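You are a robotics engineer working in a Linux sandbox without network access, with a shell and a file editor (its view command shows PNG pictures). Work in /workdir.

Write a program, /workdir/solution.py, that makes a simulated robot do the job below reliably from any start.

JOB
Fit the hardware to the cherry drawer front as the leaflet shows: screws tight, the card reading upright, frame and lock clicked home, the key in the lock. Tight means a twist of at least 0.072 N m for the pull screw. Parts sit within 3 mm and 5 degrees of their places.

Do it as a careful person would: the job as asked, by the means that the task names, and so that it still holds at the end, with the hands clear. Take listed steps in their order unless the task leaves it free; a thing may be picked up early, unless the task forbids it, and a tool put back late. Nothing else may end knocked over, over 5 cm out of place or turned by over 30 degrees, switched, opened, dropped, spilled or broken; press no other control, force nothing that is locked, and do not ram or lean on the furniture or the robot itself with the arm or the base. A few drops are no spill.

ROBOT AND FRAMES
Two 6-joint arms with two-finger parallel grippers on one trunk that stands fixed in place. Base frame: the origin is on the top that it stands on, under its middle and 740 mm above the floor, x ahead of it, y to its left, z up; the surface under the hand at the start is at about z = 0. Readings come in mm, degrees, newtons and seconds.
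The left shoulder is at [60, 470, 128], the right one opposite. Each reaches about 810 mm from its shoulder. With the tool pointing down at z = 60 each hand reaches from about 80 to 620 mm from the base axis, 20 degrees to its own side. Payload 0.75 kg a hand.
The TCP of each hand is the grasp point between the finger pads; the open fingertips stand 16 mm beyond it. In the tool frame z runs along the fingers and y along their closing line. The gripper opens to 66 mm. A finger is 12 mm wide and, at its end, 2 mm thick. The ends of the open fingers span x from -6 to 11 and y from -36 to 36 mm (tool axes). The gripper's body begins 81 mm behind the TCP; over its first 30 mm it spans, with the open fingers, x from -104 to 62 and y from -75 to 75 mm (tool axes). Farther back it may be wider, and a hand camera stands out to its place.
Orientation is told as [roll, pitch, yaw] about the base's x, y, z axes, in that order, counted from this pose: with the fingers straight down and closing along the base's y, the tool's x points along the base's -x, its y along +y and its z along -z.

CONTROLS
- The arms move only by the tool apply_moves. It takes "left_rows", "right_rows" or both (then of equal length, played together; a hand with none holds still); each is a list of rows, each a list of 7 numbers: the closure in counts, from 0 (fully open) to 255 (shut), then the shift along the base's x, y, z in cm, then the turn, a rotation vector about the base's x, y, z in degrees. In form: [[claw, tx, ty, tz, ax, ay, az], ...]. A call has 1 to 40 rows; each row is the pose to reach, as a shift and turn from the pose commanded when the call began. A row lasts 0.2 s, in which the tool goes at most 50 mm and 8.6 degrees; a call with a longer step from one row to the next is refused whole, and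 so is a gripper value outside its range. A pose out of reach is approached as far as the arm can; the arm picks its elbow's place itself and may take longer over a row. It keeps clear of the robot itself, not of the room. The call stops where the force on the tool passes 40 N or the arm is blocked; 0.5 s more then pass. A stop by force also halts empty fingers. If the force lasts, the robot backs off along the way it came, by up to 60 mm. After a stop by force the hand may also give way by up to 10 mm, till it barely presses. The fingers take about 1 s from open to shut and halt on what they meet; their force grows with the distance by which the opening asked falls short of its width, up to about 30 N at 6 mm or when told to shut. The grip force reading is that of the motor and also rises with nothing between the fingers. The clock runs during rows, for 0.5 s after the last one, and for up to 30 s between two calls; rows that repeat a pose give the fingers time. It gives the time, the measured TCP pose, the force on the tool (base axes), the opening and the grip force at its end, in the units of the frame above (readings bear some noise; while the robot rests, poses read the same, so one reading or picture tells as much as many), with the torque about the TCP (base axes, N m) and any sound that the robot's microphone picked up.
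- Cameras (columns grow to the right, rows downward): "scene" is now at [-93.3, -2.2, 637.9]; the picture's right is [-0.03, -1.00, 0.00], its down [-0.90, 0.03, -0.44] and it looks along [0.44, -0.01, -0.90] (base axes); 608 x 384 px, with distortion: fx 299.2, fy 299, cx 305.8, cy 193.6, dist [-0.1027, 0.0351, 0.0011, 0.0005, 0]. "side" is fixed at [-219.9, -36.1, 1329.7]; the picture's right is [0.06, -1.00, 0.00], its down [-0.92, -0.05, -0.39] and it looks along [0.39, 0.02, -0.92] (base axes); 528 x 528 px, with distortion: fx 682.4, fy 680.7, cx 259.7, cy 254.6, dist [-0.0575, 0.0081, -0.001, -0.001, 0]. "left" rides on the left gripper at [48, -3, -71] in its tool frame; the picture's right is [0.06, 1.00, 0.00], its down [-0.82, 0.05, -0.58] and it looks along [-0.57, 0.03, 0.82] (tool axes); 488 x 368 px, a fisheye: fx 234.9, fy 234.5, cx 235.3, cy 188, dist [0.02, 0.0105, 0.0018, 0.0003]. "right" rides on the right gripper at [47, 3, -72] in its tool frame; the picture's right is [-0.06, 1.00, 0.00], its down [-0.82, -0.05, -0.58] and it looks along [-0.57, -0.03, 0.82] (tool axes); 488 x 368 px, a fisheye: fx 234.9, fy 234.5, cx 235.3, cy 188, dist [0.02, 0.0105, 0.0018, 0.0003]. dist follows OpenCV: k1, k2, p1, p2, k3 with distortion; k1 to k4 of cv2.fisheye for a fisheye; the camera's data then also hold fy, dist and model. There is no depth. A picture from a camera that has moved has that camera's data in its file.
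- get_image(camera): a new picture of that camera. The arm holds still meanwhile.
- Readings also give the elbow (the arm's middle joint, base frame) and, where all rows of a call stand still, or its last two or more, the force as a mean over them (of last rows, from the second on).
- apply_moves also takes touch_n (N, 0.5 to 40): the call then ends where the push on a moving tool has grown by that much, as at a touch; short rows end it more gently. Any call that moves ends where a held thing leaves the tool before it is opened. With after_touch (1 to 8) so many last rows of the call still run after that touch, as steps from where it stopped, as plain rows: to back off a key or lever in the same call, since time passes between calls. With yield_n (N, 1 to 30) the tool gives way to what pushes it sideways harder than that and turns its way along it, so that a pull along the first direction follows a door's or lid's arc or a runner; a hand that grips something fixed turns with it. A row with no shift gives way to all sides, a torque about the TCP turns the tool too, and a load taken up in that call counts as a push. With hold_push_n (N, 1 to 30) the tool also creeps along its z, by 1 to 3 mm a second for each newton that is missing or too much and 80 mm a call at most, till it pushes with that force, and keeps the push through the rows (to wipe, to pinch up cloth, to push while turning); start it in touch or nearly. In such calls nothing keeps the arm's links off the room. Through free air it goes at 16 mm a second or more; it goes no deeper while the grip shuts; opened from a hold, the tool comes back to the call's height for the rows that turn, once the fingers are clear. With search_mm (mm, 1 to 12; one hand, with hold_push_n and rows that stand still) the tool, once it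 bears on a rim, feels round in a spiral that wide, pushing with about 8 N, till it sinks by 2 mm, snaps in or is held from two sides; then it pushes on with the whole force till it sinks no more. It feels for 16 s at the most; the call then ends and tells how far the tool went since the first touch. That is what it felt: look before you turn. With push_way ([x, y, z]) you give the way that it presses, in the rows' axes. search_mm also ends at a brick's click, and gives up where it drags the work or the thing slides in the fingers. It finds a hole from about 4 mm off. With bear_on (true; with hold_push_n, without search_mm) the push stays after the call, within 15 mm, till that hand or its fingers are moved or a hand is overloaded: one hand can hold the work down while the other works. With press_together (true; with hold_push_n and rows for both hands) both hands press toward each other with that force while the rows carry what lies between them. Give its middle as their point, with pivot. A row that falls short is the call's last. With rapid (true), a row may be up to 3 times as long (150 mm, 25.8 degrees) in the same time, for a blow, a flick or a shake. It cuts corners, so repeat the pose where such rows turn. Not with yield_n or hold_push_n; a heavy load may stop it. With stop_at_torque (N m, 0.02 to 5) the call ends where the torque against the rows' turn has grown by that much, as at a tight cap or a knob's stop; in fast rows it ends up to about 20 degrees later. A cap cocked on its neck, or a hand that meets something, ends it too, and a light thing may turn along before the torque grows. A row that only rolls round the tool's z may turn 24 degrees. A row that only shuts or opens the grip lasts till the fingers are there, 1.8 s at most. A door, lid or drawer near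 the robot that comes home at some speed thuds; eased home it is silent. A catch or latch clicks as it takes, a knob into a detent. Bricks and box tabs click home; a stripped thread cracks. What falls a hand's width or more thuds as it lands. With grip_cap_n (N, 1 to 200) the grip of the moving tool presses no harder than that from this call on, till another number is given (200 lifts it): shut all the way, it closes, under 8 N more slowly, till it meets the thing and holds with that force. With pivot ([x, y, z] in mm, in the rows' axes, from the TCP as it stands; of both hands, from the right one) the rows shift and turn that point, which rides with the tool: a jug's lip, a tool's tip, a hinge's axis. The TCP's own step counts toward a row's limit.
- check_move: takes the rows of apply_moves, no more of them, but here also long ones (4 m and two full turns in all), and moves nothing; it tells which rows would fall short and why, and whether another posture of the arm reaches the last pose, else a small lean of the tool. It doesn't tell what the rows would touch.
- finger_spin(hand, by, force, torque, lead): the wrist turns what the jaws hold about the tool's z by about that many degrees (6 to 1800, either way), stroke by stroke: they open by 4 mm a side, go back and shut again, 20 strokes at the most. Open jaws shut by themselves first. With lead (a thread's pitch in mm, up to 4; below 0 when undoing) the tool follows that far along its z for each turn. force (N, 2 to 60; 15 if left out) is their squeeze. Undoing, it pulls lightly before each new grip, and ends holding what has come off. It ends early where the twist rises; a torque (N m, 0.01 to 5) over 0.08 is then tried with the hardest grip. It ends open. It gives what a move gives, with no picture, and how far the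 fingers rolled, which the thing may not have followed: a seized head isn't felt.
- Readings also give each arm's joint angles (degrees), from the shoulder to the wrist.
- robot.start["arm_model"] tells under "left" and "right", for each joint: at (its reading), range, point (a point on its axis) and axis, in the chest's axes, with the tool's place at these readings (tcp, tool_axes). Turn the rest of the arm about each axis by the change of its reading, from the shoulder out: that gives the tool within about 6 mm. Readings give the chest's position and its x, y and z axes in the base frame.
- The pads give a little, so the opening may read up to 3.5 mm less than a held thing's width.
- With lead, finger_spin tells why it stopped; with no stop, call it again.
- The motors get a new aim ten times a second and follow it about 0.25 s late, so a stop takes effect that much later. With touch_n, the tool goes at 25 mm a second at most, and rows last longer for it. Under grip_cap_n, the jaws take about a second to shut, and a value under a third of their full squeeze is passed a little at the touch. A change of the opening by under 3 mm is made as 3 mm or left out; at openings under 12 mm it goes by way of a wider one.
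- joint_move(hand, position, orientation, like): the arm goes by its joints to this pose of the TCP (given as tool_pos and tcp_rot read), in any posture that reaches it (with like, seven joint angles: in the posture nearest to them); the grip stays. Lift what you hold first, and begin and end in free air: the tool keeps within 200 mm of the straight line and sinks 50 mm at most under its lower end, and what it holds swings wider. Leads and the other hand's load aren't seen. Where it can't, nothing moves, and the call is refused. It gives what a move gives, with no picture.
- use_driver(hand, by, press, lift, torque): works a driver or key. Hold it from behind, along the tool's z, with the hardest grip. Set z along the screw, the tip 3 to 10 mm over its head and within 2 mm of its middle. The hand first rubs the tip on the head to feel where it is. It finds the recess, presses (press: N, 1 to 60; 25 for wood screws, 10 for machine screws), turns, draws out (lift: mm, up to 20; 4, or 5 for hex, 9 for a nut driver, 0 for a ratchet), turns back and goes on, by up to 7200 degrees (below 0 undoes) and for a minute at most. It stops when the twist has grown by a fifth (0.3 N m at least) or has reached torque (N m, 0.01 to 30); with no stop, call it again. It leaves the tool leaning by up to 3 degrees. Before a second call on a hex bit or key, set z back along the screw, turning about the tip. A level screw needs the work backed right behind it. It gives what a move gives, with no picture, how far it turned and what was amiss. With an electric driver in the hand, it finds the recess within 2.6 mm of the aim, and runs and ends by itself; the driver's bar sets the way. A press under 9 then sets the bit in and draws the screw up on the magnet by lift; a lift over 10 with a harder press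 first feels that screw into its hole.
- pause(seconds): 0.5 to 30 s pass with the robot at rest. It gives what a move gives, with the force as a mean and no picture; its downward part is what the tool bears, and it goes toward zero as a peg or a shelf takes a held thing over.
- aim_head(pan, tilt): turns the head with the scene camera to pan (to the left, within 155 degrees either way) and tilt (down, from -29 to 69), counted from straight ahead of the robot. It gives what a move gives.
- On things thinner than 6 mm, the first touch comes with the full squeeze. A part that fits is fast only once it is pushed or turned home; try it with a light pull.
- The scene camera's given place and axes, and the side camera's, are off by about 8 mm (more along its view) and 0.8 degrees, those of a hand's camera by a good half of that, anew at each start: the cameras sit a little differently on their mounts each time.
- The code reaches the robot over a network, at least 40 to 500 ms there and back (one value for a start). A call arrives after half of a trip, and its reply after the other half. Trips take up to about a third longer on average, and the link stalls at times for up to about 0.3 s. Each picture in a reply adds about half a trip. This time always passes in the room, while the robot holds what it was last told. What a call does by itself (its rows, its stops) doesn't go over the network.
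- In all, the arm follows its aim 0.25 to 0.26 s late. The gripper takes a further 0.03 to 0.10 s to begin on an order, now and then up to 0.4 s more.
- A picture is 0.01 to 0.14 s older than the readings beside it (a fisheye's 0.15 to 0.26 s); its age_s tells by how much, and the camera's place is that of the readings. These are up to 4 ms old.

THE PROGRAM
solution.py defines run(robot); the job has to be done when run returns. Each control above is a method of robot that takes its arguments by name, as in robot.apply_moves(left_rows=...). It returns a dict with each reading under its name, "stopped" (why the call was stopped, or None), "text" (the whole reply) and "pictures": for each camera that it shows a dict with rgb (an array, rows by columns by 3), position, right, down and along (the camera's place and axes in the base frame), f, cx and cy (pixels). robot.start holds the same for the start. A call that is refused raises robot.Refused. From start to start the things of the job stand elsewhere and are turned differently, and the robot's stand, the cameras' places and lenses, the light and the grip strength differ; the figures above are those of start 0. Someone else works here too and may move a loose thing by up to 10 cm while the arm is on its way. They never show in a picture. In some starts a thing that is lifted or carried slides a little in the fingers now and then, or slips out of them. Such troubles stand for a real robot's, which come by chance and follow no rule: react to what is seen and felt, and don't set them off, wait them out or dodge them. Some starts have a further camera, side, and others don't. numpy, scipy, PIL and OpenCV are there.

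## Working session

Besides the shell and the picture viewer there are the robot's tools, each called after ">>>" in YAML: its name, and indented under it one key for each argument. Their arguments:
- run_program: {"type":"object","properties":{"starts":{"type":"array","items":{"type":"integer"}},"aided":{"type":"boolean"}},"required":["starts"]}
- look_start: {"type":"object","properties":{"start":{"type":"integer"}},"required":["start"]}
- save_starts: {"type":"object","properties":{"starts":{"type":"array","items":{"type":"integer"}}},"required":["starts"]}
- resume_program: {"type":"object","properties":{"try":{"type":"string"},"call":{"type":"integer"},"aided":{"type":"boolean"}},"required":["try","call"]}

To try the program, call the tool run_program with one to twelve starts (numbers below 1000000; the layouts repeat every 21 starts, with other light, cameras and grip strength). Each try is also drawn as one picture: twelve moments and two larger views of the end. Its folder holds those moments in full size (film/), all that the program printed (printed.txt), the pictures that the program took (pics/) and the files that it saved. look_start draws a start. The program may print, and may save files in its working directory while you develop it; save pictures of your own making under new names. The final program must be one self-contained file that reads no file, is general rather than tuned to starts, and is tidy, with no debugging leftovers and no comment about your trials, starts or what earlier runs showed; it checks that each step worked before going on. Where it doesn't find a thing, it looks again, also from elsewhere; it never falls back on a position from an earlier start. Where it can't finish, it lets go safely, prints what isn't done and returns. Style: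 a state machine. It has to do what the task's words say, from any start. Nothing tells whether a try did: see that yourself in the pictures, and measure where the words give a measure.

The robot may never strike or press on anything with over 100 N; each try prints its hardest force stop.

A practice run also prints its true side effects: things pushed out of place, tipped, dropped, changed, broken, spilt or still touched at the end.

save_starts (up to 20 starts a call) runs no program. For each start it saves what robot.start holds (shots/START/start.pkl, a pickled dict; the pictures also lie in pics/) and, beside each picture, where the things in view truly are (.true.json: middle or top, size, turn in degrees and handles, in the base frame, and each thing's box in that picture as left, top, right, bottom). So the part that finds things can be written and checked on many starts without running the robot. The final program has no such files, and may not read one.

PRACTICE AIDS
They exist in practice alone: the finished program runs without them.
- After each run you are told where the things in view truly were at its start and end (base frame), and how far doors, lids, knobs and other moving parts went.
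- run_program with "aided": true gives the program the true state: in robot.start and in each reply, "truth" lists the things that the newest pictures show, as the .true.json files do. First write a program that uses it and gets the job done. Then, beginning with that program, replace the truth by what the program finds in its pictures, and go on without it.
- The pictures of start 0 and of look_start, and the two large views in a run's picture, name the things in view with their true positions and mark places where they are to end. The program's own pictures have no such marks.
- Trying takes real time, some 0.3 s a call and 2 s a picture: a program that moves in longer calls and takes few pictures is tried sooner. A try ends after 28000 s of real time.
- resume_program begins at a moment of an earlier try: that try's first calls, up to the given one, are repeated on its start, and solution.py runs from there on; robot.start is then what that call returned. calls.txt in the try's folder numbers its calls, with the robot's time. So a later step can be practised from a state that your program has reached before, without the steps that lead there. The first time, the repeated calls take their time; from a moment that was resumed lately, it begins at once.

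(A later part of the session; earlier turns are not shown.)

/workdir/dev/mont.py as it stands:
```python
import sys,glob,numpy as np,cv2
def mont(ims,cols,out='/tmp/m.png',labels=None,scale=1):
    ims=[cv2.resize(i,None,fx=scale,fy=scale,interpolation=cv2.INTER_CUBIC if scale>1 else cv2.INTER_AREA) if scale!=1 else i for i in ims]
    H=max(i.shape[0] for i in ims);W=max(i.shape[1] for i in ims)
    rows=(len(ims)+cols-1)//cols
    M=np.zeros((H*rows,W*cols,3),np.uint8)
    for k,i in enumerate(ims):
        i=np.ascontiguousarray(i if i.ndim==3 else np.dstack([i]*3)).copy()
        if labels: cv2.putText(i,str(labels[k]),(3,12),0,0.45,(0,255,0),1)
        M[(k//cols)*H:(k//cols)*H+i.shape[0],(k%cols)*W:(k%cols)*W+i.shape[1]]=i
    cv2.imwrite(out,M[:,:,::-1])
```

```bash
cd /workdir && cat src/45_parts.py src/50_arm.py src/60_turn.py
```

```text
def grasp(x, z, yaw=0, lean=0):
    """A hand pose with the fingertips at (x, 0, z), leaning toward its camera's side."""
    return planar(x, 0, yaw, z) @ pose(rotation((0, -lean, 0)) @ DOWN) @ shift(z=-TIP)


def sides(profile, colour):
    """The outline of a round upright thing as seen from -x; the profile lists (r0, z0, r1, z1, points)."""
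    return np.vstack([line(*((0, s * r0, z0), (0, s * r1, z1))[::-s], count, colour)
                      for r0, z0, r1, z1, count in profile for s in (-1, 1)])


def drum(*rings):
    """Corners of a round body with these (radius, height) rings."""
    return np.vstack([circle(0, 0, z, r, 10, ANY)[:, :3] for r, z in rings])


@dataclass
class Part:
    """A piece of hardware. Its frame lies in the middle of the face that it rests on when fitted."""
    stand: str                  # what it is kept on
    rest: np.ndarray            # its pose there
    home: np.ndarray            # its pose on the front
    entry: float                # how far it goes into its hole or recess
    width: float                # between the fingers
    grasps: list                # hand poses, each with what it costs
    body: np.ndarray            # corners of its hull
    edges: np.ndarray           # what shows of it from above
    turn: float = .4            # how far it may be turned as it enters
    shank: np.ndarray = None    # what shows of it in the hand, if that differs
    hole: np.ndarray = None     # the opening in another part that it goes into, in its own frame
    loose: tuple = (.7, .7, 2)  # how far it may turn in the fingers


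def screw(side):
    return Part('screws', shift(0, 20 * side, 21), planar(SCREW_X * side, PULL_ROW, 90 + 90 * side, FOOT - 13), 13, 8.8,
                [(grasp(0, 11 + lean / 12, 0, lean), lean / 2) for lean in (10, 20, 30)],
                drum((2.5, 0), (4.4, 18), (4.4, 22)),
                np.vstack([circle(0, 0, 21.2, 4.4, 14, ANY, BOTH, (-100, 100)),
                           circle(0, 0, 18, 4.4, 10, ANY, BOTH, (110, 250)), circle(0, 0, 22, 2.7, 14, ANY)]), 180,
                np.vstack([sides([(2.5, 1, 2.5, 10, 10)], STEEL), circle(0, 0, .3, 2.25, 10, BLUE, BOTH, (115, 245)),
                           circle(0, 0, 22, 2.65, 16, DARK)]),
                circle(0, 0, 13, 3.2, 28, DARK), (4, 4, .01))


SLOT = rectangle(0, 0, 0, 7.5, 2.5, (6, 3), DARK)
PARTS = {
    'plate': Part('board', shift(0, -26, 24), shift(0, PULL_ROW, TOP - 1.4), 1.4, 28, [(grasp(-16, 0), 0)],
                  box((-75, 75), (-14, 14), (0, 3)),
                  np.vstack([rectangle(0, 0, 3, 149.7, 27.8, (30, 8), ANY, INSIDE)]
                            + [circle(s * SCREW_X, 0, 3, 5.5, 14, ANY) for s in (-1, 1)])),
    'pull': Part('board', shift(0, 90, 16), shift(0, PULL_ROW, FOOT - 4), 6, 11, [(grasp(-8, 17), 0)],
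                 box((-70, 70), (-9, 9), (-6, 36)),
                 np.vstack([circle(-SCREW_X, 0, 4, 3.3, 12, DARK), line((-69.4, 8.5, 4), (-69.4, -8.5, 4), 8, YELLOW),
                            line((41.6, -2.5, 30), (41.6, 2.5, 30), 8, YELLOW)]
                           + [line(*((-69.4, s * 8.5, 4), (-46, s * 8.5, 4))[::-s], 12, YELLOW, INSIDE) for s in (-1, 1)]
                           + [line((s * 32, s * 5.3, 30.5), (-s * 32, s * 5.3, 30.5), 16, YELLOW) for s in (-1, 1)]),
                 loose=(.7, 1, 2)),
    'near screw': screw(-1),
    'far screw': screw(1),
    'card': Part('card', shift(z=30), shift(0, CARD_ROW, TOP - 2.5), 2.5, 38,
                 [(grasp(x, abs(lean) / 14 - .9, yaw, lean), max(-lean, 1.5 * lean) / 2 + abs(x) / 4)
                  for x in (-24, -12, 0, 12, 24) for yaw in (0, 180) for lean in (-30, -20, -10, 0, 10, 20)],
                 box((-38, 38), (-19, 19), (0, 2)),
                 np.vstack([line((-38, -19, 2), (38, -19, 2), 20, BRIGHT, INSIDE),
                            line((38, 8.4, 2), (-38, 8.4, 2), 20, PALE),
                            line((38, -19, 2), (38, 8, 2), 10, BRIGHT, INSIDE),
                            line((-38, 8, 2), (-38, -19, 2), 10, BRIGHT, INSIDE)]), .3),
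    'frame': Part('board', shift(0, 35, 16), shift(0, CARD_ROW, TOP), 7, 48, [(grasp(0, .8), 0)],
                  box((-52, 52), (-24, 24), (-7, 6)),
                  np.vstack([rectangle(0, 0, 5.4, 102.7, 47.4, (22, 12), ANY, INSIDE),
                             rectangle(0, 0, 5.4, 72, 32.4, (14, 8), ANY, OUTSIDE)])),
    'ring': Part('board', shift(0, -85, 24), shift(LOCK_X, CARD_ROW, TOP - 1.4), 1.4, 30, [(grasp(0, 1.2), 0)],
                 drum((15.5, 0), (15.5, 4)),
                 np.vstack([circle(0, 0, 4, 15.05, 36, BRASS), circle(0, 0, 4, 9.8, 24, NOT_BRASS)]), 180),
    'lock': Part('board', shift(-60, -85, 22), shift(LOCK_X, CARD_ROW, TOP + 2.6), 18, 24, [(grasp(0, -4), 0)],
                 drum((10, -18), (12.5, 0), (12.5, 6)),
                 np.vstack([circle(0, 0, 4.6, 12, 20, ANY, INSIDE), moved(shift(z=6), SLOT)]), 1.5),
    'key': Part('board', shift(60, -85, 3), shift(LOCK_X, CARD_ROW, TOP + 8.6 - 18), 18, 6, [(grasp(0, 25, 0, 20), 0)],
                np.vstack([box((-3.5, 3.5), (-1, 1), (0,)), box((-11, 11), (-3, 3), (30, 44))]),
                np.vstack([line((-3.5, -1, 0), (-3.5, -1, 12), 8, BRASS), line((-3.5, 1, 12), (-3.5, 1, 0), 8, BRASS),
                           line((-3.5, .5, 0), (-3.5, -.5, 0), 4, BRASS)]), 1.5, hole=moved(shift(z=18), SLOT)),
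}
STEPS = ['plate', 'pull', 'near screw', 'far screw', 'tightening', 'card', 'frame', 'ring', 'lock', 'key']
CARD_GRIP = 6       # newtons; a harder grip buckles it
SNAP_SPAN = {'frame': 38, 'lock': 9}        # opening of the fingers that press these parts home


def quartered(*parts):
    return np.vstack([moved(planar(0, 0, yaw), part) for yaw in (0, 90, 180, 270) for part in parts])


# The electric screwdriver's frame lies in the tip of its bit.
DRIVER_REST, DRIVER_GRASP = shift(z=6), pose(rotation((0, 0, 90)) @ DOWN, (0, 0, 164))
DRIVER_WIDTH, DRIVER_WEIGHT = 42, 3.4
DRIVER_CAP = quartered(line((1.25, -1.25, 220), (5.25, -1.25, 220), 3, PALE),
                       line((5.25, -1.25, 220), (5.25, 1.25, 220), 2, PALE),
                       line((5.25, 1.25, 220), (1.25, 1.25, 220), 3, PALE),
                       line((20.75, -16, 216.6), (20.75, 16, 216.6), 10, RED, INSIDE))
DRIVER_FACE = np.vstack([line(*((s * 20, -19.6, z), (s * 20, -19.6, z + 58))[::s], 14, RED)
                         for s in (-1, 1) for z in (94, 152)]
                        + [line((x, -18.4, 88), (x + 7, -18.4, 88), 5, RED) for x in (-12, 5)])
DRIVER_BIT = sides([(1.2, 1.5, 3.1, 8, 6), (3.25, 10, 3.25, 45, 20), (3.25, 45, 3.25, 84, 10),
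                    (7.5, 87.5, 14.5, 94.5, 8)], ANY)
DRIVER_BODIES = box((-21, 21), (-21, 21), (86, 220)), box((-5, 5), (-32, 0), (96, 108))
SEATED, DRIVEN = FOOT + 6.3, FOOT + 1.2     # heights of the bit in a standing screw and in a tight one

# Balls (x, y, z, radius) that hold the two screwdrivers, in their stand's frame.
UPRIGHTS = np.array([(0, 0, z, 26) for z in range(100, 225, 20)] + [(84, 0, z, 16) for z in range(110, 195, 20)])


def block_edges(x, w, h, z, counts):
    """A wooden block's outline: its top's far edges and its foot's near ones."""
    return np.vstack([rectangle(x, 0, z, w, h, counts, WARM, INSIDE), rectangle(x, 0, 0, w, h, counts, WARM, OUTSIDE)])


STANDS = {'board': rectangle(0, 0, 16, 190, 240, (26, 32), (.4, 0, -.6), INSIDE),
          'screws': block_edges(0, 50, 80, 30, (14, 18)),
          'card': block_edges(0, 80, 60, 22, (14, 12)),
          'driver': block_edges(42, 190, 70, 70, (30, 12))}


def stand_edges(stand, gone=()):
    """A stand's outline and those of the parts that are still on it."""
    return np.vstack([STANDS[stand]] + [moved(part.rest, part.edges) for name, part in PARTS.items()
                                        if part.stand == stand and name not in (*gone, 'key')])


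# ---------------------------------------------------------------- arms

JOINTS = [0, 1, 3, 4, 5, 6]                     # the readings' third joint is fixed
STIFFNESS = np.array([1.9, 2.6, 4.3, .6, 1.6, .3])      # N m for each degree by which a joint trails its aim
PLAY = np.array([.18, .95, .44, .17, .25, .14])          # degrees by which friction lets it trail
PLAY_OUT = np.array([0, .002, .0003, 0, 0, 0])          # how that grows for each mm of reach beyond 400
DROOP = np.array([0, -.003, 0, 0, 0, 0])                # degrees that the arm's own weight takes, for each mm
TRUST = np.array([.15, .4, .3, .3, .16, .3])             # weight of a torque reading against the aim as commanded
SHIFTS = box(*[spaced(.8, .1)] * 3)
WRIST = (0, 0, -200)                                    # the wrist's centre in tool axes


class Trouble(Exception):
    """A step did not work."""


class Arm:
    """One arm: its kinematics, its newest readings and its moves."""

    def __init__(self, robot, side):
        model, chest = robot.start['arm_model'][side], np.array(robot.start['chest position'])
        self.robot, self.side, self.claw, self.sounds = robot, side, 0, ''
        self.zero = np.array(model['at'])[JOINTS]
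        self.points = np.array(model['point'])[JOINTS] + chest
        self.axes = np.array(model['axis'])[JOINTS]
        self.axes /= norm(self.axes, axis=1)[:, None]
        u, _, vt = np.linalg.svd(np.array(model['tool_axes']).T)
        self.tool = pose(u @ vt, model['tcp'] + chest)
        self.shoulder = self.points[0, :2]
        self.point = np.zeros(3)    # the point that is steered, in tool axes
        self.load = 0.              # newtons that the hand carries
        self.lean = np.eye(3)       # the turn from the hand's orientation as read to that as seen
        self.places = {}            # newest pose of each thing on the table, as this arm finds it
        self.read(robot.start)
        self.eye = inv(self.T) @ View(robot.start['pictures'][side]).T      # the camera in tool axes

    def read(self, reply):
        roll, pitch, yaw = reply[self.side + '_tcp_rot']
        R = rotation((0, 0, yaw)) @ rotation((0, pitch, 0)) @ rotation((roll, 0, 0)) @ DOWN
        self.T = pose(self.lean @ R, reply[self.side + '_tool_pos'])
        self.q = self.solve(self.as_read(self.T), np.array(reply[self.side + '_joint angles'])[JOINTS])
        self.width = reply[self.side + '_grip_width']
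        self.reply = reply
        self.sounds += reply.get('heard') or ''
        force = reply.get(self.side + '_mean force', reply[self.side + '_contact_force'])
        self.aim = self.q + self.droop(self.T) - self.give(self.q, WRIST, force, reply[self.side + '_moment'])

    def as_read(self, T):
        return pose(self.lean.T @ T[:3, :3], T[:3, 3])

    def level(self, T):
        """Correct the hand's orientation by a level thing that it sees at T. Returns the correction."""
        fix = turned(rotation(np.degrees(np.cross(T[:3, 2], (0, 0, 1)))), self.T[:3, 3])
        self.lean, self.T = fix[:3, :3] @ self.lean, fix @ self.T
        return fix

    def forward(self, q):
        """The tool's pose at these joint angles, and its change for a degree of each."""
        T, axes, points = np.eye(4), [], []
        for axis, point, angle in zip(self.axes, self.points, q - self.zero):
            axes.append(T[:3, :3] @ axis)
            points.append(apply(T, point))
            T = T @ turned(rotation(axis * angle), point)
        T = T @ self.tool
        return T, np.vstack([np.radians(np.cross(axes, T[:3, 3] - points)).T, np.transpose(axes)])

    def rates(self, q, point):
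        """How a point of the tool shifts, and how the tool turns, for a degree of each joint."""
        T, J = self.forward(q)
        return J[:3] + np.radians(np.cross(J[3:].T, T[:3, :3] @ point)).T, J[3:]

    def give(self, q, point, force, moment=(0, 0, 0)):
        """By how many degrees the joints give under a force at a point of the tool."""
        shifts, turns = self.rates(q, point)
        return (np.degrees(shifts.T @ force) / 1000 + turns.T @ moment) / STIFFNESS

    def solve(self, goal, q):
        for _ in range(15):
            T, J = self.forward(q)
            error = np.r_[goal[:3, 3] - T[:3, 3], rotvec(goal[:3, :3] @ T[:3, :3].T)]
            if norm(error) < .01:
                break
            step = np.linalg.solve(J.T @ J + 1e-4 * np.eye(6), J.T @ error)
            q = q + step / max(1, abs(step).max() / 20)
        return q

    def wrist(self, T):
        """The wrist's centre, counted from the shoulder."""
        return apply(self.as_read(T), WRIST) - self.points[1]

    def reach(self, T):
        return norm(self.wrist(T)[:2])

    def bearing(self, T):
        x, y, _ = self.wrist(T)
        return math.degrees(math.atan2(y, x))

    def spare(self, T):
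        """How much farther out the hand could go at this height."""
        return math.sqrt(max(606 ** 2 - self.wrist(T)[2] ** 2, 0)) - self.reach(T)

    def spin(self, T):
        """The last joint's angle for a hand that points down at T."""
        return wrap(heading(T) - self.bearing(T))

    def stretch(self, A, B, step):
        """Poses from A to B, slow at both ends, turning the way that the last joint can."""
        turn = wrap(heading(B) - heading(A))
        turn += 360 * round((self.spin(B) - self.spin(A) - turn) / 360)
        level = pose(rotation((0, 0, -turn)) @ B[:3, :3], B[:3, 3])
        count = int(1.5 * max(norm(B[:3, 3] - A[:3, 3]) / step, abs(turn) / 7.5,
                              norm(rotvec(level[:3, :3] @ A[:3, :3].T)) / 5)) + 2
        poses = []
        for f in np.arange(1, count + 1) / count:
            f = f * f * (3 - 2 * f)
            T = blend(A, level, f)
            poses.append(pose(rotation((0, 0, turn * f)) @ T[:3, :3], T[:3, 3]))
        return poses

    def droop(self, T):
        return DROOP * self.reach(T)

    def band(self, q, T):
        """The middle and half the width of the range in which aims, counted from q, leave the joints at rest."""
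        sag = self.give(q, WRIST, (0, 0, -self.load - .5))
        return self.droop(T) - sag, PLAY + PLAY_OUT * (self.reach(T) - 400) + abs(sag) / 5

    def aims(self, poses):
        """What to command so that the tool follows these poses: each joint is led by its friction's
        share, and eased back at the end so that it stays put."""
        q, lead, aims = self.q, np.zeros(6), []
        for T in poses:
            ahead = self.solve(self.as_read(T), q)
            middle, half = self.band(ahead, T)
            q, lead = ahead, np.clip(lead + 8 * (ahead - q), -.8 * half, .8 * half)
            aims.append(self.forward(q + middle + lead)[0])
        return aims + [aims[-1], self.forward(q + middle)[0]]

    def go(self, *goals, step=36):
        poses = [self.T]
        for goal in goals:
            poses += self.stretch(poses[-1], goal, step)
        self.send(self.aims(poses[1:]))

    def send(self, aims):
        stopped = play({self: aims})
        if stopped:
            raise Trouble(f'the {self.side} arm was stopped: {stopped}')

    def nudge(self, move, free=False):
        """Move the working point straight by a few mm. Rows that turn are followed coarsely, so these only
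        shift: each is the shift that, by the joints' play, brings the point nearest to its way.
        In free air, the outcome also tells where the aims lie."""
        middle, half = self.band(self.q, self.T)
        rates, way = self.rates(self.q, self.point)[0], inv(self.forward(self.q)[1])[:, :3]
        start, aim, gone = self.q, self.aim - middle - self.q, np.zeros(6)

        def eased():
            return np.linalg.lstsq(way / half[:, None], (gone - aim) / half, rcond=None)[0]

        count = int(norm(move) / 3) + 1
        rows = [eased()]
        for f in np.r_[[.3 / norm(move)] if norm(move) > 1.5 else [], np.arange(1, count + 1) / count]:
            row = rows[-1]
            for size in (10, 1):
                tries = row + SHIFTS * size
                strain = aim + tries @ way.T - gone
                turns = strain - np.clip(strain, -.9 * half, .9 * half)
                cost = (np.square((gone + turns) @ rates.T - f * np.asarray(move)).sum(1)
                        + 4 * np.square(turns[:, 1]) + .006 * np.square(strain / half).sum(1))
                row = tries[cost.argmin()]
            gone = gone + turns[cost.argmin()]
            rows.append(row)
        rows = rows[1:] + [rows[-1]] * 2 + [eased()] * 2
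        expected = self.aim + way @ rows[-1]
        self.send([shift(*row) @ self.forward(self.aim)[0] for row in rows])
        if free:
            expected += .25 * (self.q - start - gone)
        self.aim = expected + TRUST * (self.aim - expected)

    def push(self, move, force, rows=4, hold=3):
        """Shift the hand by a few mm while the working point presses straight down with this force."""
        goal = shift(*move) @ self.T
        q = self.solve(self.as_read(goal), self.q)
        middle, half = self.band(q, goal)
        strain = self.give(q, self.point, (0, 0, -force))
        aim = q + middle + strain + np.clip(4 * (strain + q - self.q), -half, half) * (force > 0)
        self.send([self.forward(self.aim + (aim - self.aim) * min(1, (i + 1) / rows))[0] for i in range(rows + hold)])

    def reaches(self, goal):
        """Whether the arm can come down to this pose without meeting the robot."""
        way = self.stretch(self.T, shift(z=120) @ goal, 100)[::-3][::-1] + [goal]
        rows = self.rows(self.forward(self.aim)[0], map(self.as_read, way))
        return 'last pose' not in self.robot.check_move(**{self.side + '_rows': rows})['text']

    def rows(self, start, poses):
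        return [[self.claw, *((T[:3, 3] - start[:3, 3]) / 10).tolist(), *rotvec(T[:3, :3] @ start[:3, :3].T).tolist()]
                for T in poses]

    def miss(self, goal):
        """How far the working point has to go for the hand to stand at this pose."""
        return apply(goal, self.point) - apply(self.T, self.point)

    def correct(self, goal, within, height):
        """Nudge away those parts of the miss (outward, sideways, up) that are too large. True if there were any."""
        axes = rotation((0, 0, self.bearing(self.T)))
        error = self.miss(goal) @ axes
        error *= abs(error) > (within, within, height)
        if error.any():
            self.nudge(axes @ error, free=True)
        return error.any()

    def settle(self, goal, within=.6, height=1., tries=5, lean=.9):
        """Correct the hand's pose till its readings are near the goal."""
        for _ in range(tries):
            if norm(self.miss(goal)) > 9 or norm(rotvec(goal[:3, :3] @ self.T[:3, :3].T)) > lean:
                self.go(goal, step=12)
            elif not self.correct(goal, within, height):
                break

    def aim_claw(self, width):
        """Set the opening for the moves to come."""
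        self.claw = int(np.clip(round((66 - width) / .259), 0, 255))

    def grip(self, width, **options):
        self.aim_claw(width)
        play({self: [self.forward(self.aim)[0]] * 2}, **options)

    def picture(self):
        reply = self.robot.get_image(camera=self.side)
        self.sounds += reply.get('heard') or ''
        view = View(reply['pictures'][self.side])
        view.T = self.T @ self.eye
        return view

    def look(self, view=None):
        """A picture from the hand's camera, with the fingers left out."""
        view = view or self.picture()
        for body in finger_bodies(self.width):
            view.hide(self.T, body, 2)
        return view

    def calibrate(self):
        """Find how the camera really sits on the hand, from the fingers at two openings."""
        pairs = []
        for width in (66, 42):
            self.grip(width)
            view = self.picture()
            view.T = self.eye
            pairs.append((view, finger_edges(self.width)))
        T = search(pairs, np.eye(4), spaced(20, 2), spaced(16, 2), spaced(24, 3), blur=3)
        T, match = fit(pairs, T, (10, 10, 10, .4, .4, .4), (8, 5, 3, 2, 1.5))
        if match < .6:
            raise Trouble(f'the {self.side} camera does not show the fingers clearly')
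        self.eye = inv(T) @ self.eye

    def vantage(self, point, yaw, height):
        """A hand pose, this high over a point, from which the camera sees it clear of the fingers."""
        T = hand_down(*point[:2], point[2] + height, yaw) @ shift((height + 71) * .3 - 48)
        T[:2, 3] -= (T[:2, 3] - self.shoulder) / self.reach(T) * max(0, 30 - self.spare(T))
        return T


def play(aims, **options):
    """Send lists of poses, counted from each arm's present aim, as rows. Returns why it was stopped."""
    last = {arm: arm.forward(arm.aim)[0] for arm in aims}
    length = max(len(poses) for poses in aims.values())
    for start in range(0, length, 40):
        rows = {}
        for arm, poses in aims.items():
            part = (poses + [poses[-1]] * length)[start:min(start + 40, length)]
            rows[arm.side + '_rows'], last[arm] = arm.rows(last[arm], part), part[-1]
        reply = arm.robot.apply_moves(**rows, **options)
        for arm in aims:
            arm.read(reply)
        if reply['stopped'] or 'out of reach' in reply['text']:
            return reply['stopped'] or 'out of reach'
    return None


# ---------------------------------------------------------------- planning the front's turn

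# Footprints (x, y, width, depth) of what stands round the front.
FOOTPRINTS = {'board': (0, 0, 190, 240), 'screws': (0, 0, 50, 80), 'card': (0, 0, 80, 60), 'driver': (42, 0, 190, 70)}
TRUNK_RADIUS = 62
PUSH_POINTS = {'left': (-110, 78), 'right': (95, -78)}      # where the fingers push, in the front's frame


def on_front(states, point):
    """Where a point of the front lies for front states (..., [x, y, yaw])."""
    c, s = np.cos(np.radians(states[..., 2])), np.sin(np.radians(states[..., 2]))
    return states[..., :2] + np.stack([c * point[0] - s * point[1], s * point[0] + c * point[1]], -1)


def overreach(states, left, right):
    """How far the worst of the front's working points lies beyond easy reach of the arm that serves it."""
    needs = ((left, (LOCK_X, CARD_ROW), 555), (left, (0, PULL_ROW), 550), (right, (0, CARD_ROW), 560),
             (right, (SCREW_X, PULL_ROW), 500), (right, (-SCREW_X, PULL_ROW), 500))
    return np.max([norm(on_front(states, p) - arm.shoulder, axis=-1) - limit for arm, p, limit in needs], 0)


def plan_turn(places, left, right):
    """The best way to swing the front's lock end forward between two fingers that push its long sides.
    While it turns they can also shift it sideways. Returns its states [x, y, yaw] along the way."""
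    start = np.array([*places['front'][:2, 3], heading(places['front'])])
    rim = [apply(places[name], rectangle(x, y, 0, w, h, (w // 14, h // 14), ANY)[:, :3])
           for name, (x, y, w, h) in FOOTPRINTS.items() if name in places]
    rim = np.vstack(rim + [circle(0, 0, 0, TRUNK_RADIUS, 16, ANY)[:, :3]])[:, :2]
    drifts = np.repeat(box(*[spaced(100, 25)] * 3), 6, axis=1)
    best = (np.inf, None)
    for goal in np.arange(max(start[2] + 6, -24), max(start[2] + 7, 13), 6):
        yaws = np.linspace(start[2], goal, 19)
        sideways = np.radians((yaws[1:] + yaws[:-1]) / 2)
        steps = drifts[..., None] * np.c_[-np.sin(sideways), np.cos(sideways)] * np.radians(yaws[1] - yaws[0])
        centres = start[:2] + np.cumsum(np.concatenate([0 * steps[:, :1], steps], 1), 1)
        states = np.concatenate([centres, np.broadcast_to(yaws[:, None], (len(centres), 19, 1))], -1)
        away = rim - centres[:, :, None]
        c, s = np.cos(np.radians(yaws))[:, None], np.sin(np.radians(yaws))[:, None]
        gap = np.maximum(abs(c * away[..., 0] + s * away[..., 1]) - 170, abs(c * away[..., 1] - s * away[..., 0]) - 72)
        hands = {arm: on_front(states, PUSH_POINTS[arm.side]) for arm in (left, right)}
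        cost = (overreach(states[:, -1], left, right) + .5 * np.maximum(14 - gap.min(-1), 0).sum(-1)
                + .02 * abs(drifts).mean(-1)
                + sum(np.maximum(norm(p - arm.shoulder, axis=-1) - 570, 0).max(-1) for arm, p in hands.items())
                + np.maximum(115 - norm(hands[right] - places['driver'][:2, 3], axis=-1), 0).max(-1))
        if cost.min() < best[0]:
            best = (cost.min(), states[cost.argmin()])
    return best[1]
```

```bash
cd /workdir && cat dev/wrap.py dev/lg.py dev/lib.py dev/show.py build.py
```

```text
# ================= dev wrapper (never in the final program)
import pickle,glob,os,traceback,time
np.set_printoptions(precision=2,suppress=True,linewidth=160)
class Spy:
    def __init__(s,r): s.r=r; s.start=r.start; s.Refused=r.Refused; s.n=0; s.t=r.start.get('time_s',0); s.truth={}; s.log=open('log.txt','w'); s.rep=open('replies.pkl','wb'); s.last=[]
    def __getattr__(s,k):
        f=getattr(s.r,k)
        def g(**kw):
            o=f(**kw); s.n+=1; s.t=o.get('time_s',s.t)
            s.last=o.get('truth') or []
            pickle.dump((s.n,k,kw,{a:b for a,b in o.items() if a not in('pictures','text')}),s.rep); s.rep.flush()
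            for t in o.get('truth') or []:
                if isinstance(t,dict): s.truth[t['name']]=t
            extra=[l for l in o.get('text','').split('\n') if not l.startswith(('time_s','left_','right_','chest','head pan','left joints','right joints','taken','truth'))]
            hs=[h for h in('left','right') if h+'_rows' in kw or kw.get('hand')==h]
            s.log.write(f"{s.n} {s.t} {k} {[(a,b) for a,b in kw.items() if 'rows' not in a]} "+' '.join(f"{h[0]} {o.get(h+'_tool_pos')} {o.get(h+'_tcp_rot')} F{o.get(h+'_contact_force')} w{o.get(h+'_grip_width')} g{o.get(h+'_grasp_force')}" for h in hs)+f" {o.get('stopped') or ''} {extra if extra else ''}\n"); s.log.flush()
            return o
        return g
SPY=None; NF=[0]
_print=print
def print(*a):
    t=' '.join(str(x) for x in a); SPY.log.write('> '+t+'\n'); SPY.log.flush()
    if t[:1].isupper(): _print(t)
_fit=fit
def fit(pairs,T,spread,*a,**k):
    T2,m=_fit(pairs,T,spread,*a,**k); NF[0]+=1; v,M=pairs[-1]
    who=sys._getframe(1).f_code.co_name.replace('<genexpr>','feel')
    SPY.log.write(f"   fit{NF[0]} {who} match {m:.2f} d {(inv(T)@T2)[:3,3]} {rotvec((inv(T)@T2)[:3,:3])} at {T2[:3,3]} yaw {heading(T2):.2f} tilt {np.degrees(T2[:2,2])}\n")
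    for v,M in pairs:
        if not hasattr(v,'_n'): v._n=NF[0]*10+[id(p[0]) for p in pairs].index(id(v)); cv2.imwrite(f'view{v._n}.png',v.image.astype(np.uint8))
    pickle.dump((who,[(dict(v.__dict__,image=v._n,hidden=cv2.imencode('.png',v.hidden)[1]),M.astype(np.float32)) for v,M in pairs],T,spread,T2,m),open(f'fit{NF[0]:03d}.pkl','wb'))
    return T2,m
import sys
def _state(j):
    return {k:({a:b for a,b in v.__dict__.items() if a!='robot'} if isinstance(v,Arm) else v) for k,v in j.__dict__.items() if k!='robot'}
_step=Job.step
def _st(j,state):
    SPY.log.write(f'=== {state} {getattr(j,"name",None)} after call {SPY.n} t={SPY.t}\n'); pickle.dump((state,SPY.t,SPY.n,_state(j)),open(f'state_{SPY.n:04d}.pkl','wb'))
    if state in STOP or f'{state}:{getattr(j,"name",0)}' in STOP: return 'end'
    try: return _step(j,state)
    except Trouble as e:
        if hasattr(j,'recover'): raise
        print('TROUBLE',state,j.name,str(e)[:110])
        a=j.arm; v=a.look(); fit([(v,front_edges(j.done))],j.places['front'],NEAR); SPY.get_image(camera='scene')
        print('Truth',a.T[:3,3].round(),[(t['name'],t['centre'],t.get('yaw'),t.get('tilt')) for t in SPY.truth.values() if 'yaw' in t and t['name'].endswith(j.name.split()[-1].replace('tightening','screwdriver'))])
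        if j.name not in('card','frame','ring','lock','key'): return 'end'
        a.grip(66,grip_cap_n=200); a.go(shift(z=max(120-a.T[2,3],5))@a.T); j.done.append(j.name); return 'choose'
Job.step=_st
def run(robot):
    try: _run(robot)
    except Exception as e: SPY.log.write('EXC '+traceback.format_exc()); _print('EXC',repr(e)[:200]); SPY.log.close()
def _run(robot):
    global SPY
    SPY=Spy(robot); t=robot.start.get('time_s',0); t0=time.time()
    if RESUME and t>0:
        state,_,n,d=pickle.loads(RESUME); SPY.n=n
        j=Job.__new__(Job); j.robot=SPY
        for k,v in d.items():
            if k in('left','right'):
                a=Arm.__new__(Arm); a.point=np.zeros(3); a.load=0.; a.__dict__.update(v); a.robot=SPY; v=a
            setattr(j,k,v)
        for a in(j.left,j.right): a.read(SPY.pause(seconds=.5))
        exec(PATCH)
        j.run(FIRST or state)
    else:
        j=Job(SPY); exec(PATCH); j.run()
    SPY.log.write('real %.0f s\n'%(time.time()-t0)); SPY.log.close()
"""lg.py run [start=N] [part=name] [from=call] [to=call] [all=1|2] : compact log"""
import sys,glob,re
a=dict(x.split('=') for x in sys.argv[2:])
for d in sorted(glob.glob(f"/workdir/runs/{int(sys.argv[1]):03d}_start{a.get('start','*')}")):
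  n=0; part=''; out=[]; print('#####',d[-12:])
  for l in open(d+'/log.txt'):
    m=re.match(r'(\d+) ',l)
    if m: n=int(m[1])
    if l.startswith('==='): part=l
    if not int(a.get('from',0))<=n<=int(a.get('to',1e9)) or not re.search(a.get('part',''),part): continue
    l=l.rstrip()
    if 'get_image' in l: continue
    if l.startswith('   fit'):
        w=l.split()
        if a.get('all')=='2': print(re.sub(r' +',' ',l))
        else: print(f' {w[0][3:]}:{w[3].lstrip("0")}',end='')
        continue
    if m and 'all' not in a and not re.search(r"g-?[\d.]+ +\S",l) and re.search('apply_moves|aim_head|pause',l): continue
    if l.startswith('> lean') and 'lean' not in a: continue
    if l.startswith('> held') and 'all' not in a and 'held' not in a: continue
    if l.startswith('  ') and 'tb' not in a: continue
    l=re.sub(r'(\.\d)\d+',r'\1',l) if l[0]=='>' else l
    print(re.sub(r' +',' ',l.replace('apply_moves','mv').replace(', ',' ').replace('after call ','@'))[:int(a.get('w',260))])
import sys,pickle,time,glob,os; sys.path.insert(0,'/workdir/dev')
from mont import mont
exec(''.join(open(f).read() for f in sorted(glob.glob('/workdir/src/*.py'))))
np.set_printoptions(precision=2,suppress=True,linewidth=170)
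def nudged(T,x): return T@pose(rotation(x[3:6]),x[:3])
def rundir(r): r=(str(r)+'.*').split('.'); return sorted(glob.glob(f'/workdir/runs/{int(r[0]):03d}_start{r[1]}'))[0]
def loadfit(r,n):
    who,ps,T,spread,T2,m=pickle.load(open(f'{rundir(r)}/fit{n:03d}.pkl','rb')); pairs=[]
    for d,M in ps:
        v=View.__new__(View); v.__dict__.update(d)
        if isinstance(v.image,int): v.image=cv2.imread(f'{rundir(r)}/view{v.image}.png'); v.hidden=cv2.imdecode(v.hidden,0)
        v.image=v.image.astype(np.float32); pairs.append((v,M.astype(float)))
    return pairs,T,spread,T2,m
def draw(v,T,M,sc=1.5,gamma=1,mask=True):
    im=(255*(v.image/255)**gamma).astype(np.uint8)
    im=cv2.resize(im,None,fx=sc,fy=sc,interpolation=cv2.INTER_CUBIC)
    if mask:
        c,_=cv2.findContours(cv2.resize(v.hidden,None,fx=sc,fy=sc,interpolation=0),cv2.RETR_LIST,cv2.CHAIN_APPROX_NONE); cv2.drawContours(im,c,-1,(0,200,255),1)
    if M is not None:
        P,uv,n,ok=find_edges(v,T,M,1.5)
        if len(P):
            p=v.pixels(T,P); ok=ok&(abs(((p-uv)*n).sum(1))<.9)
            for q,o in zip((p+.5)*sc-.5,ok): cv2.circle(im,(int(round(q[0])),int(round(q[1]))),1,(0,255,0) if o else (255,0,255),-1)
    return im
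def crop(im,c,w,h,sc):
    x,y=int(c[0]*sc),int(c[1]*sc); w=int(w*sc);h=int(h*sc)
    return np.pad(im,((h,h),(w,w),(0,0)))[y+h//2:y+h//2+h,x+w//2:x+w//2+w]
from scipy.optimize import least_squares
def dims(views,make,p0,sd=1.5,spread=(3,3,3,1,1,1),verbose=True,reaches=(4,3,2,1.5,1.5)):
    """views: [(view,T)], make(p,i)->edge model; joint fit of named dims and poses"""
    names=list(p0); p=np.array([p0[k] for k in names],float); n=len(p); x=np.r_[p,np.zeros(6*len(views))]
    D=lambda x:dict(zip(names,x[:n]))
    for reach in reaches:
        obs=[]
        for i,(v,T) in enumerate(views):
            M=make(D(x),i); Ti=nudged(T,x[n+6*i:n+6*i+6]); P,uv,nr,ok=find_edges(v,Ti,M,reach)
            idx=np.array([np.argmin(norm(M[:,:3]-q,axis=1)) for q in P[ok]],int); obs.append((idx,uv[ok],nr[ok]))
        def res(x):
            r=[((v.pixels(nudged(T,x[n+6*i:n+6*i+6]),make(D(x),i)[idx,:3])-uv)*nr).sum(1) for i,((v,T),(idx,uv,nr)) in enumerate(zip(views,obs))]
            return np.r_[np.concatenate(r),.3*(x[:n]-p)/sd,.3*x[n:]/np.tile(spread,len(views))]
        s=least_squares(res,x,loss='cauchy',f_scale=.4); x=s.x
    e=np.sqrt(np.diag(inv(s.jac.T@s.jac)))*.3
    if verbose: print({k:'%.2f±%.2f'%(a,b) for k,a,b in zip(names,x,e)},'med',np.median(abs(s.fun)).round(2))
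    return D(x),[nudged(T,x[n+6*i:n+6*i+6]) for i,(v,T) in enumerate(views)]

def replies(r,start='*'):
    f=open(glob.glob(f'/workdir/runs/{int(r):03d}_start{start}')[0]+'/replies.pkl','rb'); out=[]
    while True:
        try: out.append(pickle.load(f))
        except EOFError: return out

def fitlist(r):
    """[(fit number, caller, call number, state, part)]"""
    import re
    out=[]; n=0; st=pt=''
    for l in open(rundir(r)+'/log.txt'):
        m=re.match(r'(\d+) ',l)
        if m: n=int(m[1])
        m=re.match(r'=== (\S+) (.*) after',l)
        if m: st,pt=m[1],m[2]
        m=re.match(r'   fit(\d+) (\S+)',l)
        if m: out.append((int(m[1]),m[2],n,st,pt))
    return out
def truths(r):
    a,b=str(r).split('.'); return {n:o.get('truth') or [] for n,k,kw,o in replies(a,b)}
"""show.py run n n n ... [sc=1] [cols=3] [crop=x,y,w,h] [raw=1] [g=gamma]"""
from lib import *
a=dict(x.split('=') for x in sys.argv[1:] if '=' in x); ns=[x for x in sys.argv[1:] if '=' not in x]; sc=float(a.get('sc',1)); ims=[]; lab=[]
for n in ns[1:]:
    r,n=n.split(':') if ':' in n else (ns[0],n)
    pairs,T,sp,T2,m=loadfit(r,int(n)); v,M=pairs[-1]; im=draw(v,T2,None if 'raw' in a else M,sc,float(a.get('g',1)),'raw' not in a)
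    if 'crop' in a: x,y,w,h=map(float,a['crop'].split(',')); im=crop(im,(x,y),w,h,sc)
    ims.append(im); lab.append('%s:%s %.2f'%(r,n,m))
mont(ims,int(a.get('cols',3)),labels=lab)
"""build.py [final] | [stop=a,b] [resume=runs/x/state_NNNN.pkl] [first=state] [extra=file] [patch=code]"""
import sys,glob
a=dict((x.split('=',1)+[''])[:2] for x in sys.argv[1:])
s=''.join(open(f).read() for f in sorted(glob.glob('/workdir/src/*.py')))
if 'final' not in a:
    if 'extra' in a: s+='\n'+open(a['extra']).read()
    s+='\nSTOP=%r; FIRST=%r; PATCH=%r; RESUME=%r\n'%(a.get('stop','').split(','),a.get('first'),a.get('patch',''),open(a['resume'],'rb').read() if 'resume' in a else None)+open('/workdir/dev/wrap.py').read()
open('/workdir/solution.py','w').write(s); compile(s,'solution.py','exec')
```

```bash
cd /workdir && python3 dev/lg.py 54 start=4 from=274 to=335 all=1 w=170 | head -120; cat runs/054_start4/printed.txt | tail -20
```

```text
##### s/054_start4
274 534.5 mv [] r [333.3 -45.7 240.1] [3.1 -0.5 101.8] F[-3.0 -4.0 -5.5] w41.6 g32.8
=== return_driver tightening @274 t=534.5
275 543.5 mv [] l [236.8 467.0 283.7] [0.3 0.6 -0.1] F[3.3 0.6 2.7] w65.5 g0.0
 246:.74> driver [ -0.0 0.5 165.1]
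277 551.5 mv [] r [498.7 -242.2 260.2] [-1.5 2.2 -31.4] F[10.0 5.8 5.1] w41.6 g32.8
 247:.83> driver [ -1. 1.5 165.0]
 248:.86279 554.5 mv [] r [497.5 -236.6 251.0] [-2.1 2.0 -25.0] F[1.8 2.2 -1.4] w41.6 g33.1
280 557.0 mv [] r [499.4 -239.3 250.5] [-2.0 2.0 -25.0] F[11.3 6.7 6.3] w41.6 g32.8
281 559.5 mv [] r [499.7 -239.5 250.3] [-2.0 2.0 -25.0] F[-4.7 -2.9 -4.6] w41.6 g32.5
282 561.8 mv [] r [499.9 -239.3 250.0] [-2.0 1.9 -25.0] F[1.1 0.0 -1.9] w41.6 g33.0
 249:.82> driver [ -1.2 1.5 165.0]
 250:.77> dock [-0.1 -0.4 -4.3 ]
284 564.4 mv [] r [501.5 -238.1 238.8] [-2.7 1.8 -25.2] F[17.3 9.1 8.0] w41.6 g32.6
285 566.3 mv [] r [500.7 -238.5 238.9] [-3.0 2.0 -25.2] F[0.0 1.0 -5.1] w41.6 g33.0
286 568.2 mv [] r [500.6 -238.1 239.3] [-2.9 2.0 -25.1] F[-13.1 -6.6 -14.9] w41.6 g32.8
 251:.80> driver [ -1.0 0.0 165.0]
 252:.84> dock [0.7 2.1 0.5]
288 570.8 mv [] r [501.6 -238.0 219.0] [-2.7 2.6 -25.6] F[23.9 13.1 8.9] w41.6 g32.7
289 573.4 mv [] r [501.2 -238.0 220.1] [-2.7 2.6 -25.7] F[-8.6 -5.8 -12.6] w41.6 g33.4
290 575.8 mv [] r [501.2 -237.9 222.2] [-2.5 2.5 -25.6] F[-8.9 -4.9 -11.2] w41.6 g32.5
291 577.9 mv [] r [500.3 -237.3 227.3] [-2.3 2.3 -25.6] F[5.0 2.4 -1.3] w41.6 g33.0
 253:.79> driver [ -0.9 0. 165.0]
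 254:.79> dock [ 0.6 -0.2 -2.8]
293 581.2 mv [] r [500.2 -239.3 170.8] [-2.3 2.2 -26.6] F[4.0 1.2 -1.0] w41.6 g32.7
294 583.2 mv [] r [500.7 -239.8 171.0] [-2.0 2.4 -26.3] F[-4.4 -0.9 -6.2] w41.6 g33.3
295 585.3 mv [] r [500.7 -239.7 170.9] [-2.0 2.4 -26.3] F[1.0 0.5 -0.8] w41.6 g33.2
> dock [ 0.1 1.1 -1.4]
296 587.1 mv [] r [501.4 -239.9 170.8] [-1.9 2.3 -26.5] F[7.5 4.6 2.0] w65.5 g0.0
297 589.9 mv [] r [499.3 -241.7 257.3] [-2.1 2.3 -26.4] F[14.4 7.1 7.5] w65.5 g0.0
=== choose tightening @297 t=589.9
=== take card @297 t=589.9
298 589.9 check_move [] r None None FNone wNone gNone ["right hand would fall short: row 11 (row 11: the arm would meet the robot's body; short by 14.0 mm and 0.0 degrees
299 589.9 check_move [] r None None FNone wNone gNone ["right hand would fall short: row 11 (row 11: the arm would meet the robot's body; short by 36.0 mm and 0.0 degrees
300 589.9 check_move [] r None None FNone wNone gNone ['every row is in reach']
> grasp gap 189.7 spin 43.3 [-32. 0. 15.1] [-0.0 0. 0.0]
301 599.1 mv [] r [182.8 -355.8 119.4] [4.0 29.8 109.5] F[2.2 5.8 -2.0] w55.6 g0.0
 255:.92 256:1.00303 599.1 check_move [] r None None FNone wNone gNone ["right hand would fall short: row 3 (row 3: the arm would meet the robot's body; short by 6.0 mm and 0.0 degrees; a
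304 599.1 check_move [] r None None FNone wNone gNone ["right hand would fall short: row 2 (row 2: the arm would meet the robot's body; short by 21.0 mm and 0.0 degrees; 
305 599.1 check_move [] r None None FNone wNone gNone ['every row is in reach']
> grasp gap 193.5 spin 42.4 [-32. 0. 15.1] [-0.0 0. 0.0]
306 603.1 mv [] r [176.9 -354.3 84.2] [5.8 31.2 111.2] F[3.3 5.8 2.2] w55.6 g0.1
 257:.92 258:1.00308 605.7 mv [] r [177.8 -356.8 61.1] [5.9 31.4 110.6] F[0.9 1.8 2.5] w55.6 g0.1
 259:.91 260:.98310 608.3 mv [] r [178.3 -355.6 50.9] [5.8 31.2 110.5] F[0.3 -3.1 1.6] w55.6 g0.1
311 610.4 mv [] r [177.9 -357.2 50.2] [5.9 31.4 110.6] F[-0.2 0.6 2.4] w55.6 g0.0
312 612.7 mv [] r [178.3 -356.9 45.6] [5.2 30.9 110.2] F[-0.6 0.6 1.6] w55.6 g0.1
 261:.91 262:1.00> grasp [-0.0 0.6 -0.3]
314 615.9 mv [('grip_cap_n' 6)] r [178.2 -357.6 45.5] [5.3 31.0 110.1] F[0.7 -0.6 0.3] w37.4 g8.6
> width 37.4
315 618.4 mv [] r [178.8 -358.2 51.0] [6.4 31.9 110.7] F[-0.4 0.5 -3.2] w37.4 g8.5
316 621.4 mv [] r [178.9 -358.0 60.8] [6.7 32.1 110.8] F[-2.1 -1.5 -9.6] w37.4 g8.5
 263:1.00 264:1.00 265:1.00> held [-0.0 0.0 0.0] [-0.1 -0.3 0.1 ] 1.0
318 624.1 mv [] r [177.9 -358.3 87.5] [7.0 32.5 111.2] F[0.2 -1.7 -6.1] w37.4 g8.5
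 266:1.00 267:1.00 268:1.00> held [ 0. -0.0 0.4] [-0.0 -0.0 0.1 ] 1.0
=== carry card @319 t=624.1
320 629.5 mv [] r [237.9 9.9 89.7] [2.4 24.8 -172.5] F[0.6 3.3 -0.1] w37.4 g8.8
 269:1.00 270:1.00 271:1.00> held [-0.1 -0.0 0.4 ] [-0.0 -0.0 0.0] 1.0
 272:.78> off [-6.4 2.7 63.6 1.7 1.8 3.5]
322 632.4 mv [] r [243.6 10.1 42.6] [4.7 26.4 -174.8] F[-2.0 -9.0 -1.5] w37.4 g8.4
 273:1.00 274:1.00 275:1.00> held [-0.1 -0.0 0.1] [-0.0 0.1 0.1] 1.0
 276:.71> off [-1.2 1.1 16.8 0.4 0.4 0.4]
=== lay card @323 t=632.4
324 635.0 mv [] r [243.4 9.8 31.1] [4.9 27.2 -175.1] F[0.8 3.2 0.0] w37.4 g8.0
325 636.9 mv [] r [244.6 10.1 31.0] [4.7 27.2 -175.2] F[-0.4 -3.5 -0.8] w37.4 g8.1
326 638.9 mv [] r [244.6 9.8 31.0] [4.8 27.2 -175.2] F[0.5 -3.6 -0.3] w37.4 g8.3
 277:1.00 278:1.00 279:1.00> held [-0.1 -0.0 0.1] [-0.0 -0.1 0.0] 1.0
 280:.96> off [-0.6 1.4 5.4 0.2 -0.3 0.1]
328 641.7 mv [] r [246.2 8.8 31.2] [5.1 27.2 -175.0] F[1.2 8.4 -2.3] w37.4 g8.3
329 643.7 mv [] r [245.0 8.9 31.5] [5.2 27.2 -174.9] F[0.8 3.5 -0.8] w37.4 g7.8
330 645.6 mv [] r [244.9 8.0 31.2] [5.3 27.2 -174.9] F[0.0 -1.4 -1.9] w37.4 g8.6
 281:1.00 282:1.00 283:1.00> held [-0.0 0.0 0.1] [-0.0 -0.0 0.1] 1.0
 284:.95> off [-0.1 -0.3 5.7 -0.4 -0.4 0.2]
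332 648.3 mv [] r [245.5 8.6 31.5] [5.1 27.2 -175.0] F[-0.7 -6.4 -1.6] w37.4 g8.2
333 650.3 mv [] r [245.4 8.6 31.8] [5.1 27.2 -175.0] F[-0.4 -4.7 -0.3] w37.4 g9.3
334 652.2 mv [] r [245.4 8.5 32.2] [5.2 27.2 -175.0] F[-0.1 -1.4 -2.4] w37.4 g8.3
 285:1.00 286:1.00 287:.98> held [-0.2 0.0 0.3] [-0.0 -0.1 0.0] 1.0
 288:.96> off [ 0.3 0.0 6.5 -0.4 -0.5 0.0]
```

```bash
cd /workdir && python3 dev/lg.py 54 start=15 from=228 to=260 all=2 w=170 | head -50; python3 dev/show.py 54.15 240 242 243 cols=3
```

```text
##### /054_start15
228 375.8 mv [('grip_cap_n' 200)] r [432.1 -343.5 171.4] [3.8 3.0 -19.5] F[-3.9 -0.3 0.7] w41.6 g32.8
 fit237 feel_driver match 0.71 d [-0.83 -0.93 0. ] [ 0.07 0.2 -0.14] at [ 433.45 -343.36 6.46] yaw -109.81 tilt [-0.18 -0.16]
> driver [ -0.4 0.5 164.9]
 fit238 locate match 0.88 d [-0.32 0.53 1.82] [-0.01 -0.01 -0.66] at [ 432.51 -343.57 2.43] yaw -110.06 tilt [0.01 0.01]
> docked [-0.5 0.8 4.0] [ 0.2 -0.1]
230 378.8 mv [] r [431.7 -343.7 257.4] [4.3 2.8 -19.8] F[-1.1 -1.0 -4.5] w41.6 g32.9
=== aim_bit tightening @230 t=378.8
231 384.7 mv [] r [213.6 -49.4 250.1] [1.8 -4.9 91.0] F[-3.5 -8.8 -11.3] w41.6 g32.4
 fit239 feel_driver match 0.71 d [ 0.04 -1.06 0. ] [-0.02 -0. -0.09] at [213. -48.46 85.16] yaw 0.77 tilt [ 0.22 -0.01]
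> driver [ -0.3 0.4 164.9]
 fit240 locate match 0.61 d [-0.35 0.92 -8.33] [-0.14 0.49 1.23] at [259.21 -30.07 0.49] yaw 2.03 tilt [0.49 0.15]
233 387.1 mv [] r [202.5 -64.8 210.5] [1.9 -4.5 92.3] F[4.8 14.7 3.7] w41.6 g32.8
 fit241 feel_driver match 0.71 d [ 0.03 -1.06 0. ] [-0.02 0. -0.09] at [202.73 -64.72 45.56] yaw 2.05 tilt [-0.08 0.28]
> driver [ -0.3 0.5 164.9]
235 393.4 mv [] l [168.1 15.6 58.8] [4.0 -29.9 -56.7] F[1.3 0.9 -0.1] w65.8 g0.1
 fit242 locate match 0.80 d [ 3.71 14.37 3.53] [-1.97 2.64 -6.76] at [266.43 -30.73 -1.08] yaw 4.22 tilt [2.36 2.3 ]
237 397.6 mv [] l [249.0 19.4 62.7] [1.7 -29.0 -114.4] F[-1.1 2.2 -0.6] w65.8 g0.1
 fit243 locate match 0.34 d [-2.8 -1.44 -2.83] [ 0. -0.09 0.15] at [278.93 0.99 -1.62] yaw 4.33 tilt [-0.09 -0.01]
> TROUBLE aim_bit tightening the front is not where it was
 fit244 _st match 0.71 d [3.67 0.77 0.16] [-1.76 2.52 -0.61] at [264.98 -28.5 1.1 ] yaw 1.46 tilt [2.46 1.84]
> Truth [202. -65. 210.] [('cross screwdriver' [407.0 -423.0 101.0] -107.0 1) ('electric cross screwdriver' [206.0 -63.0 194.0] 5.0 4)]
real 611 s
```

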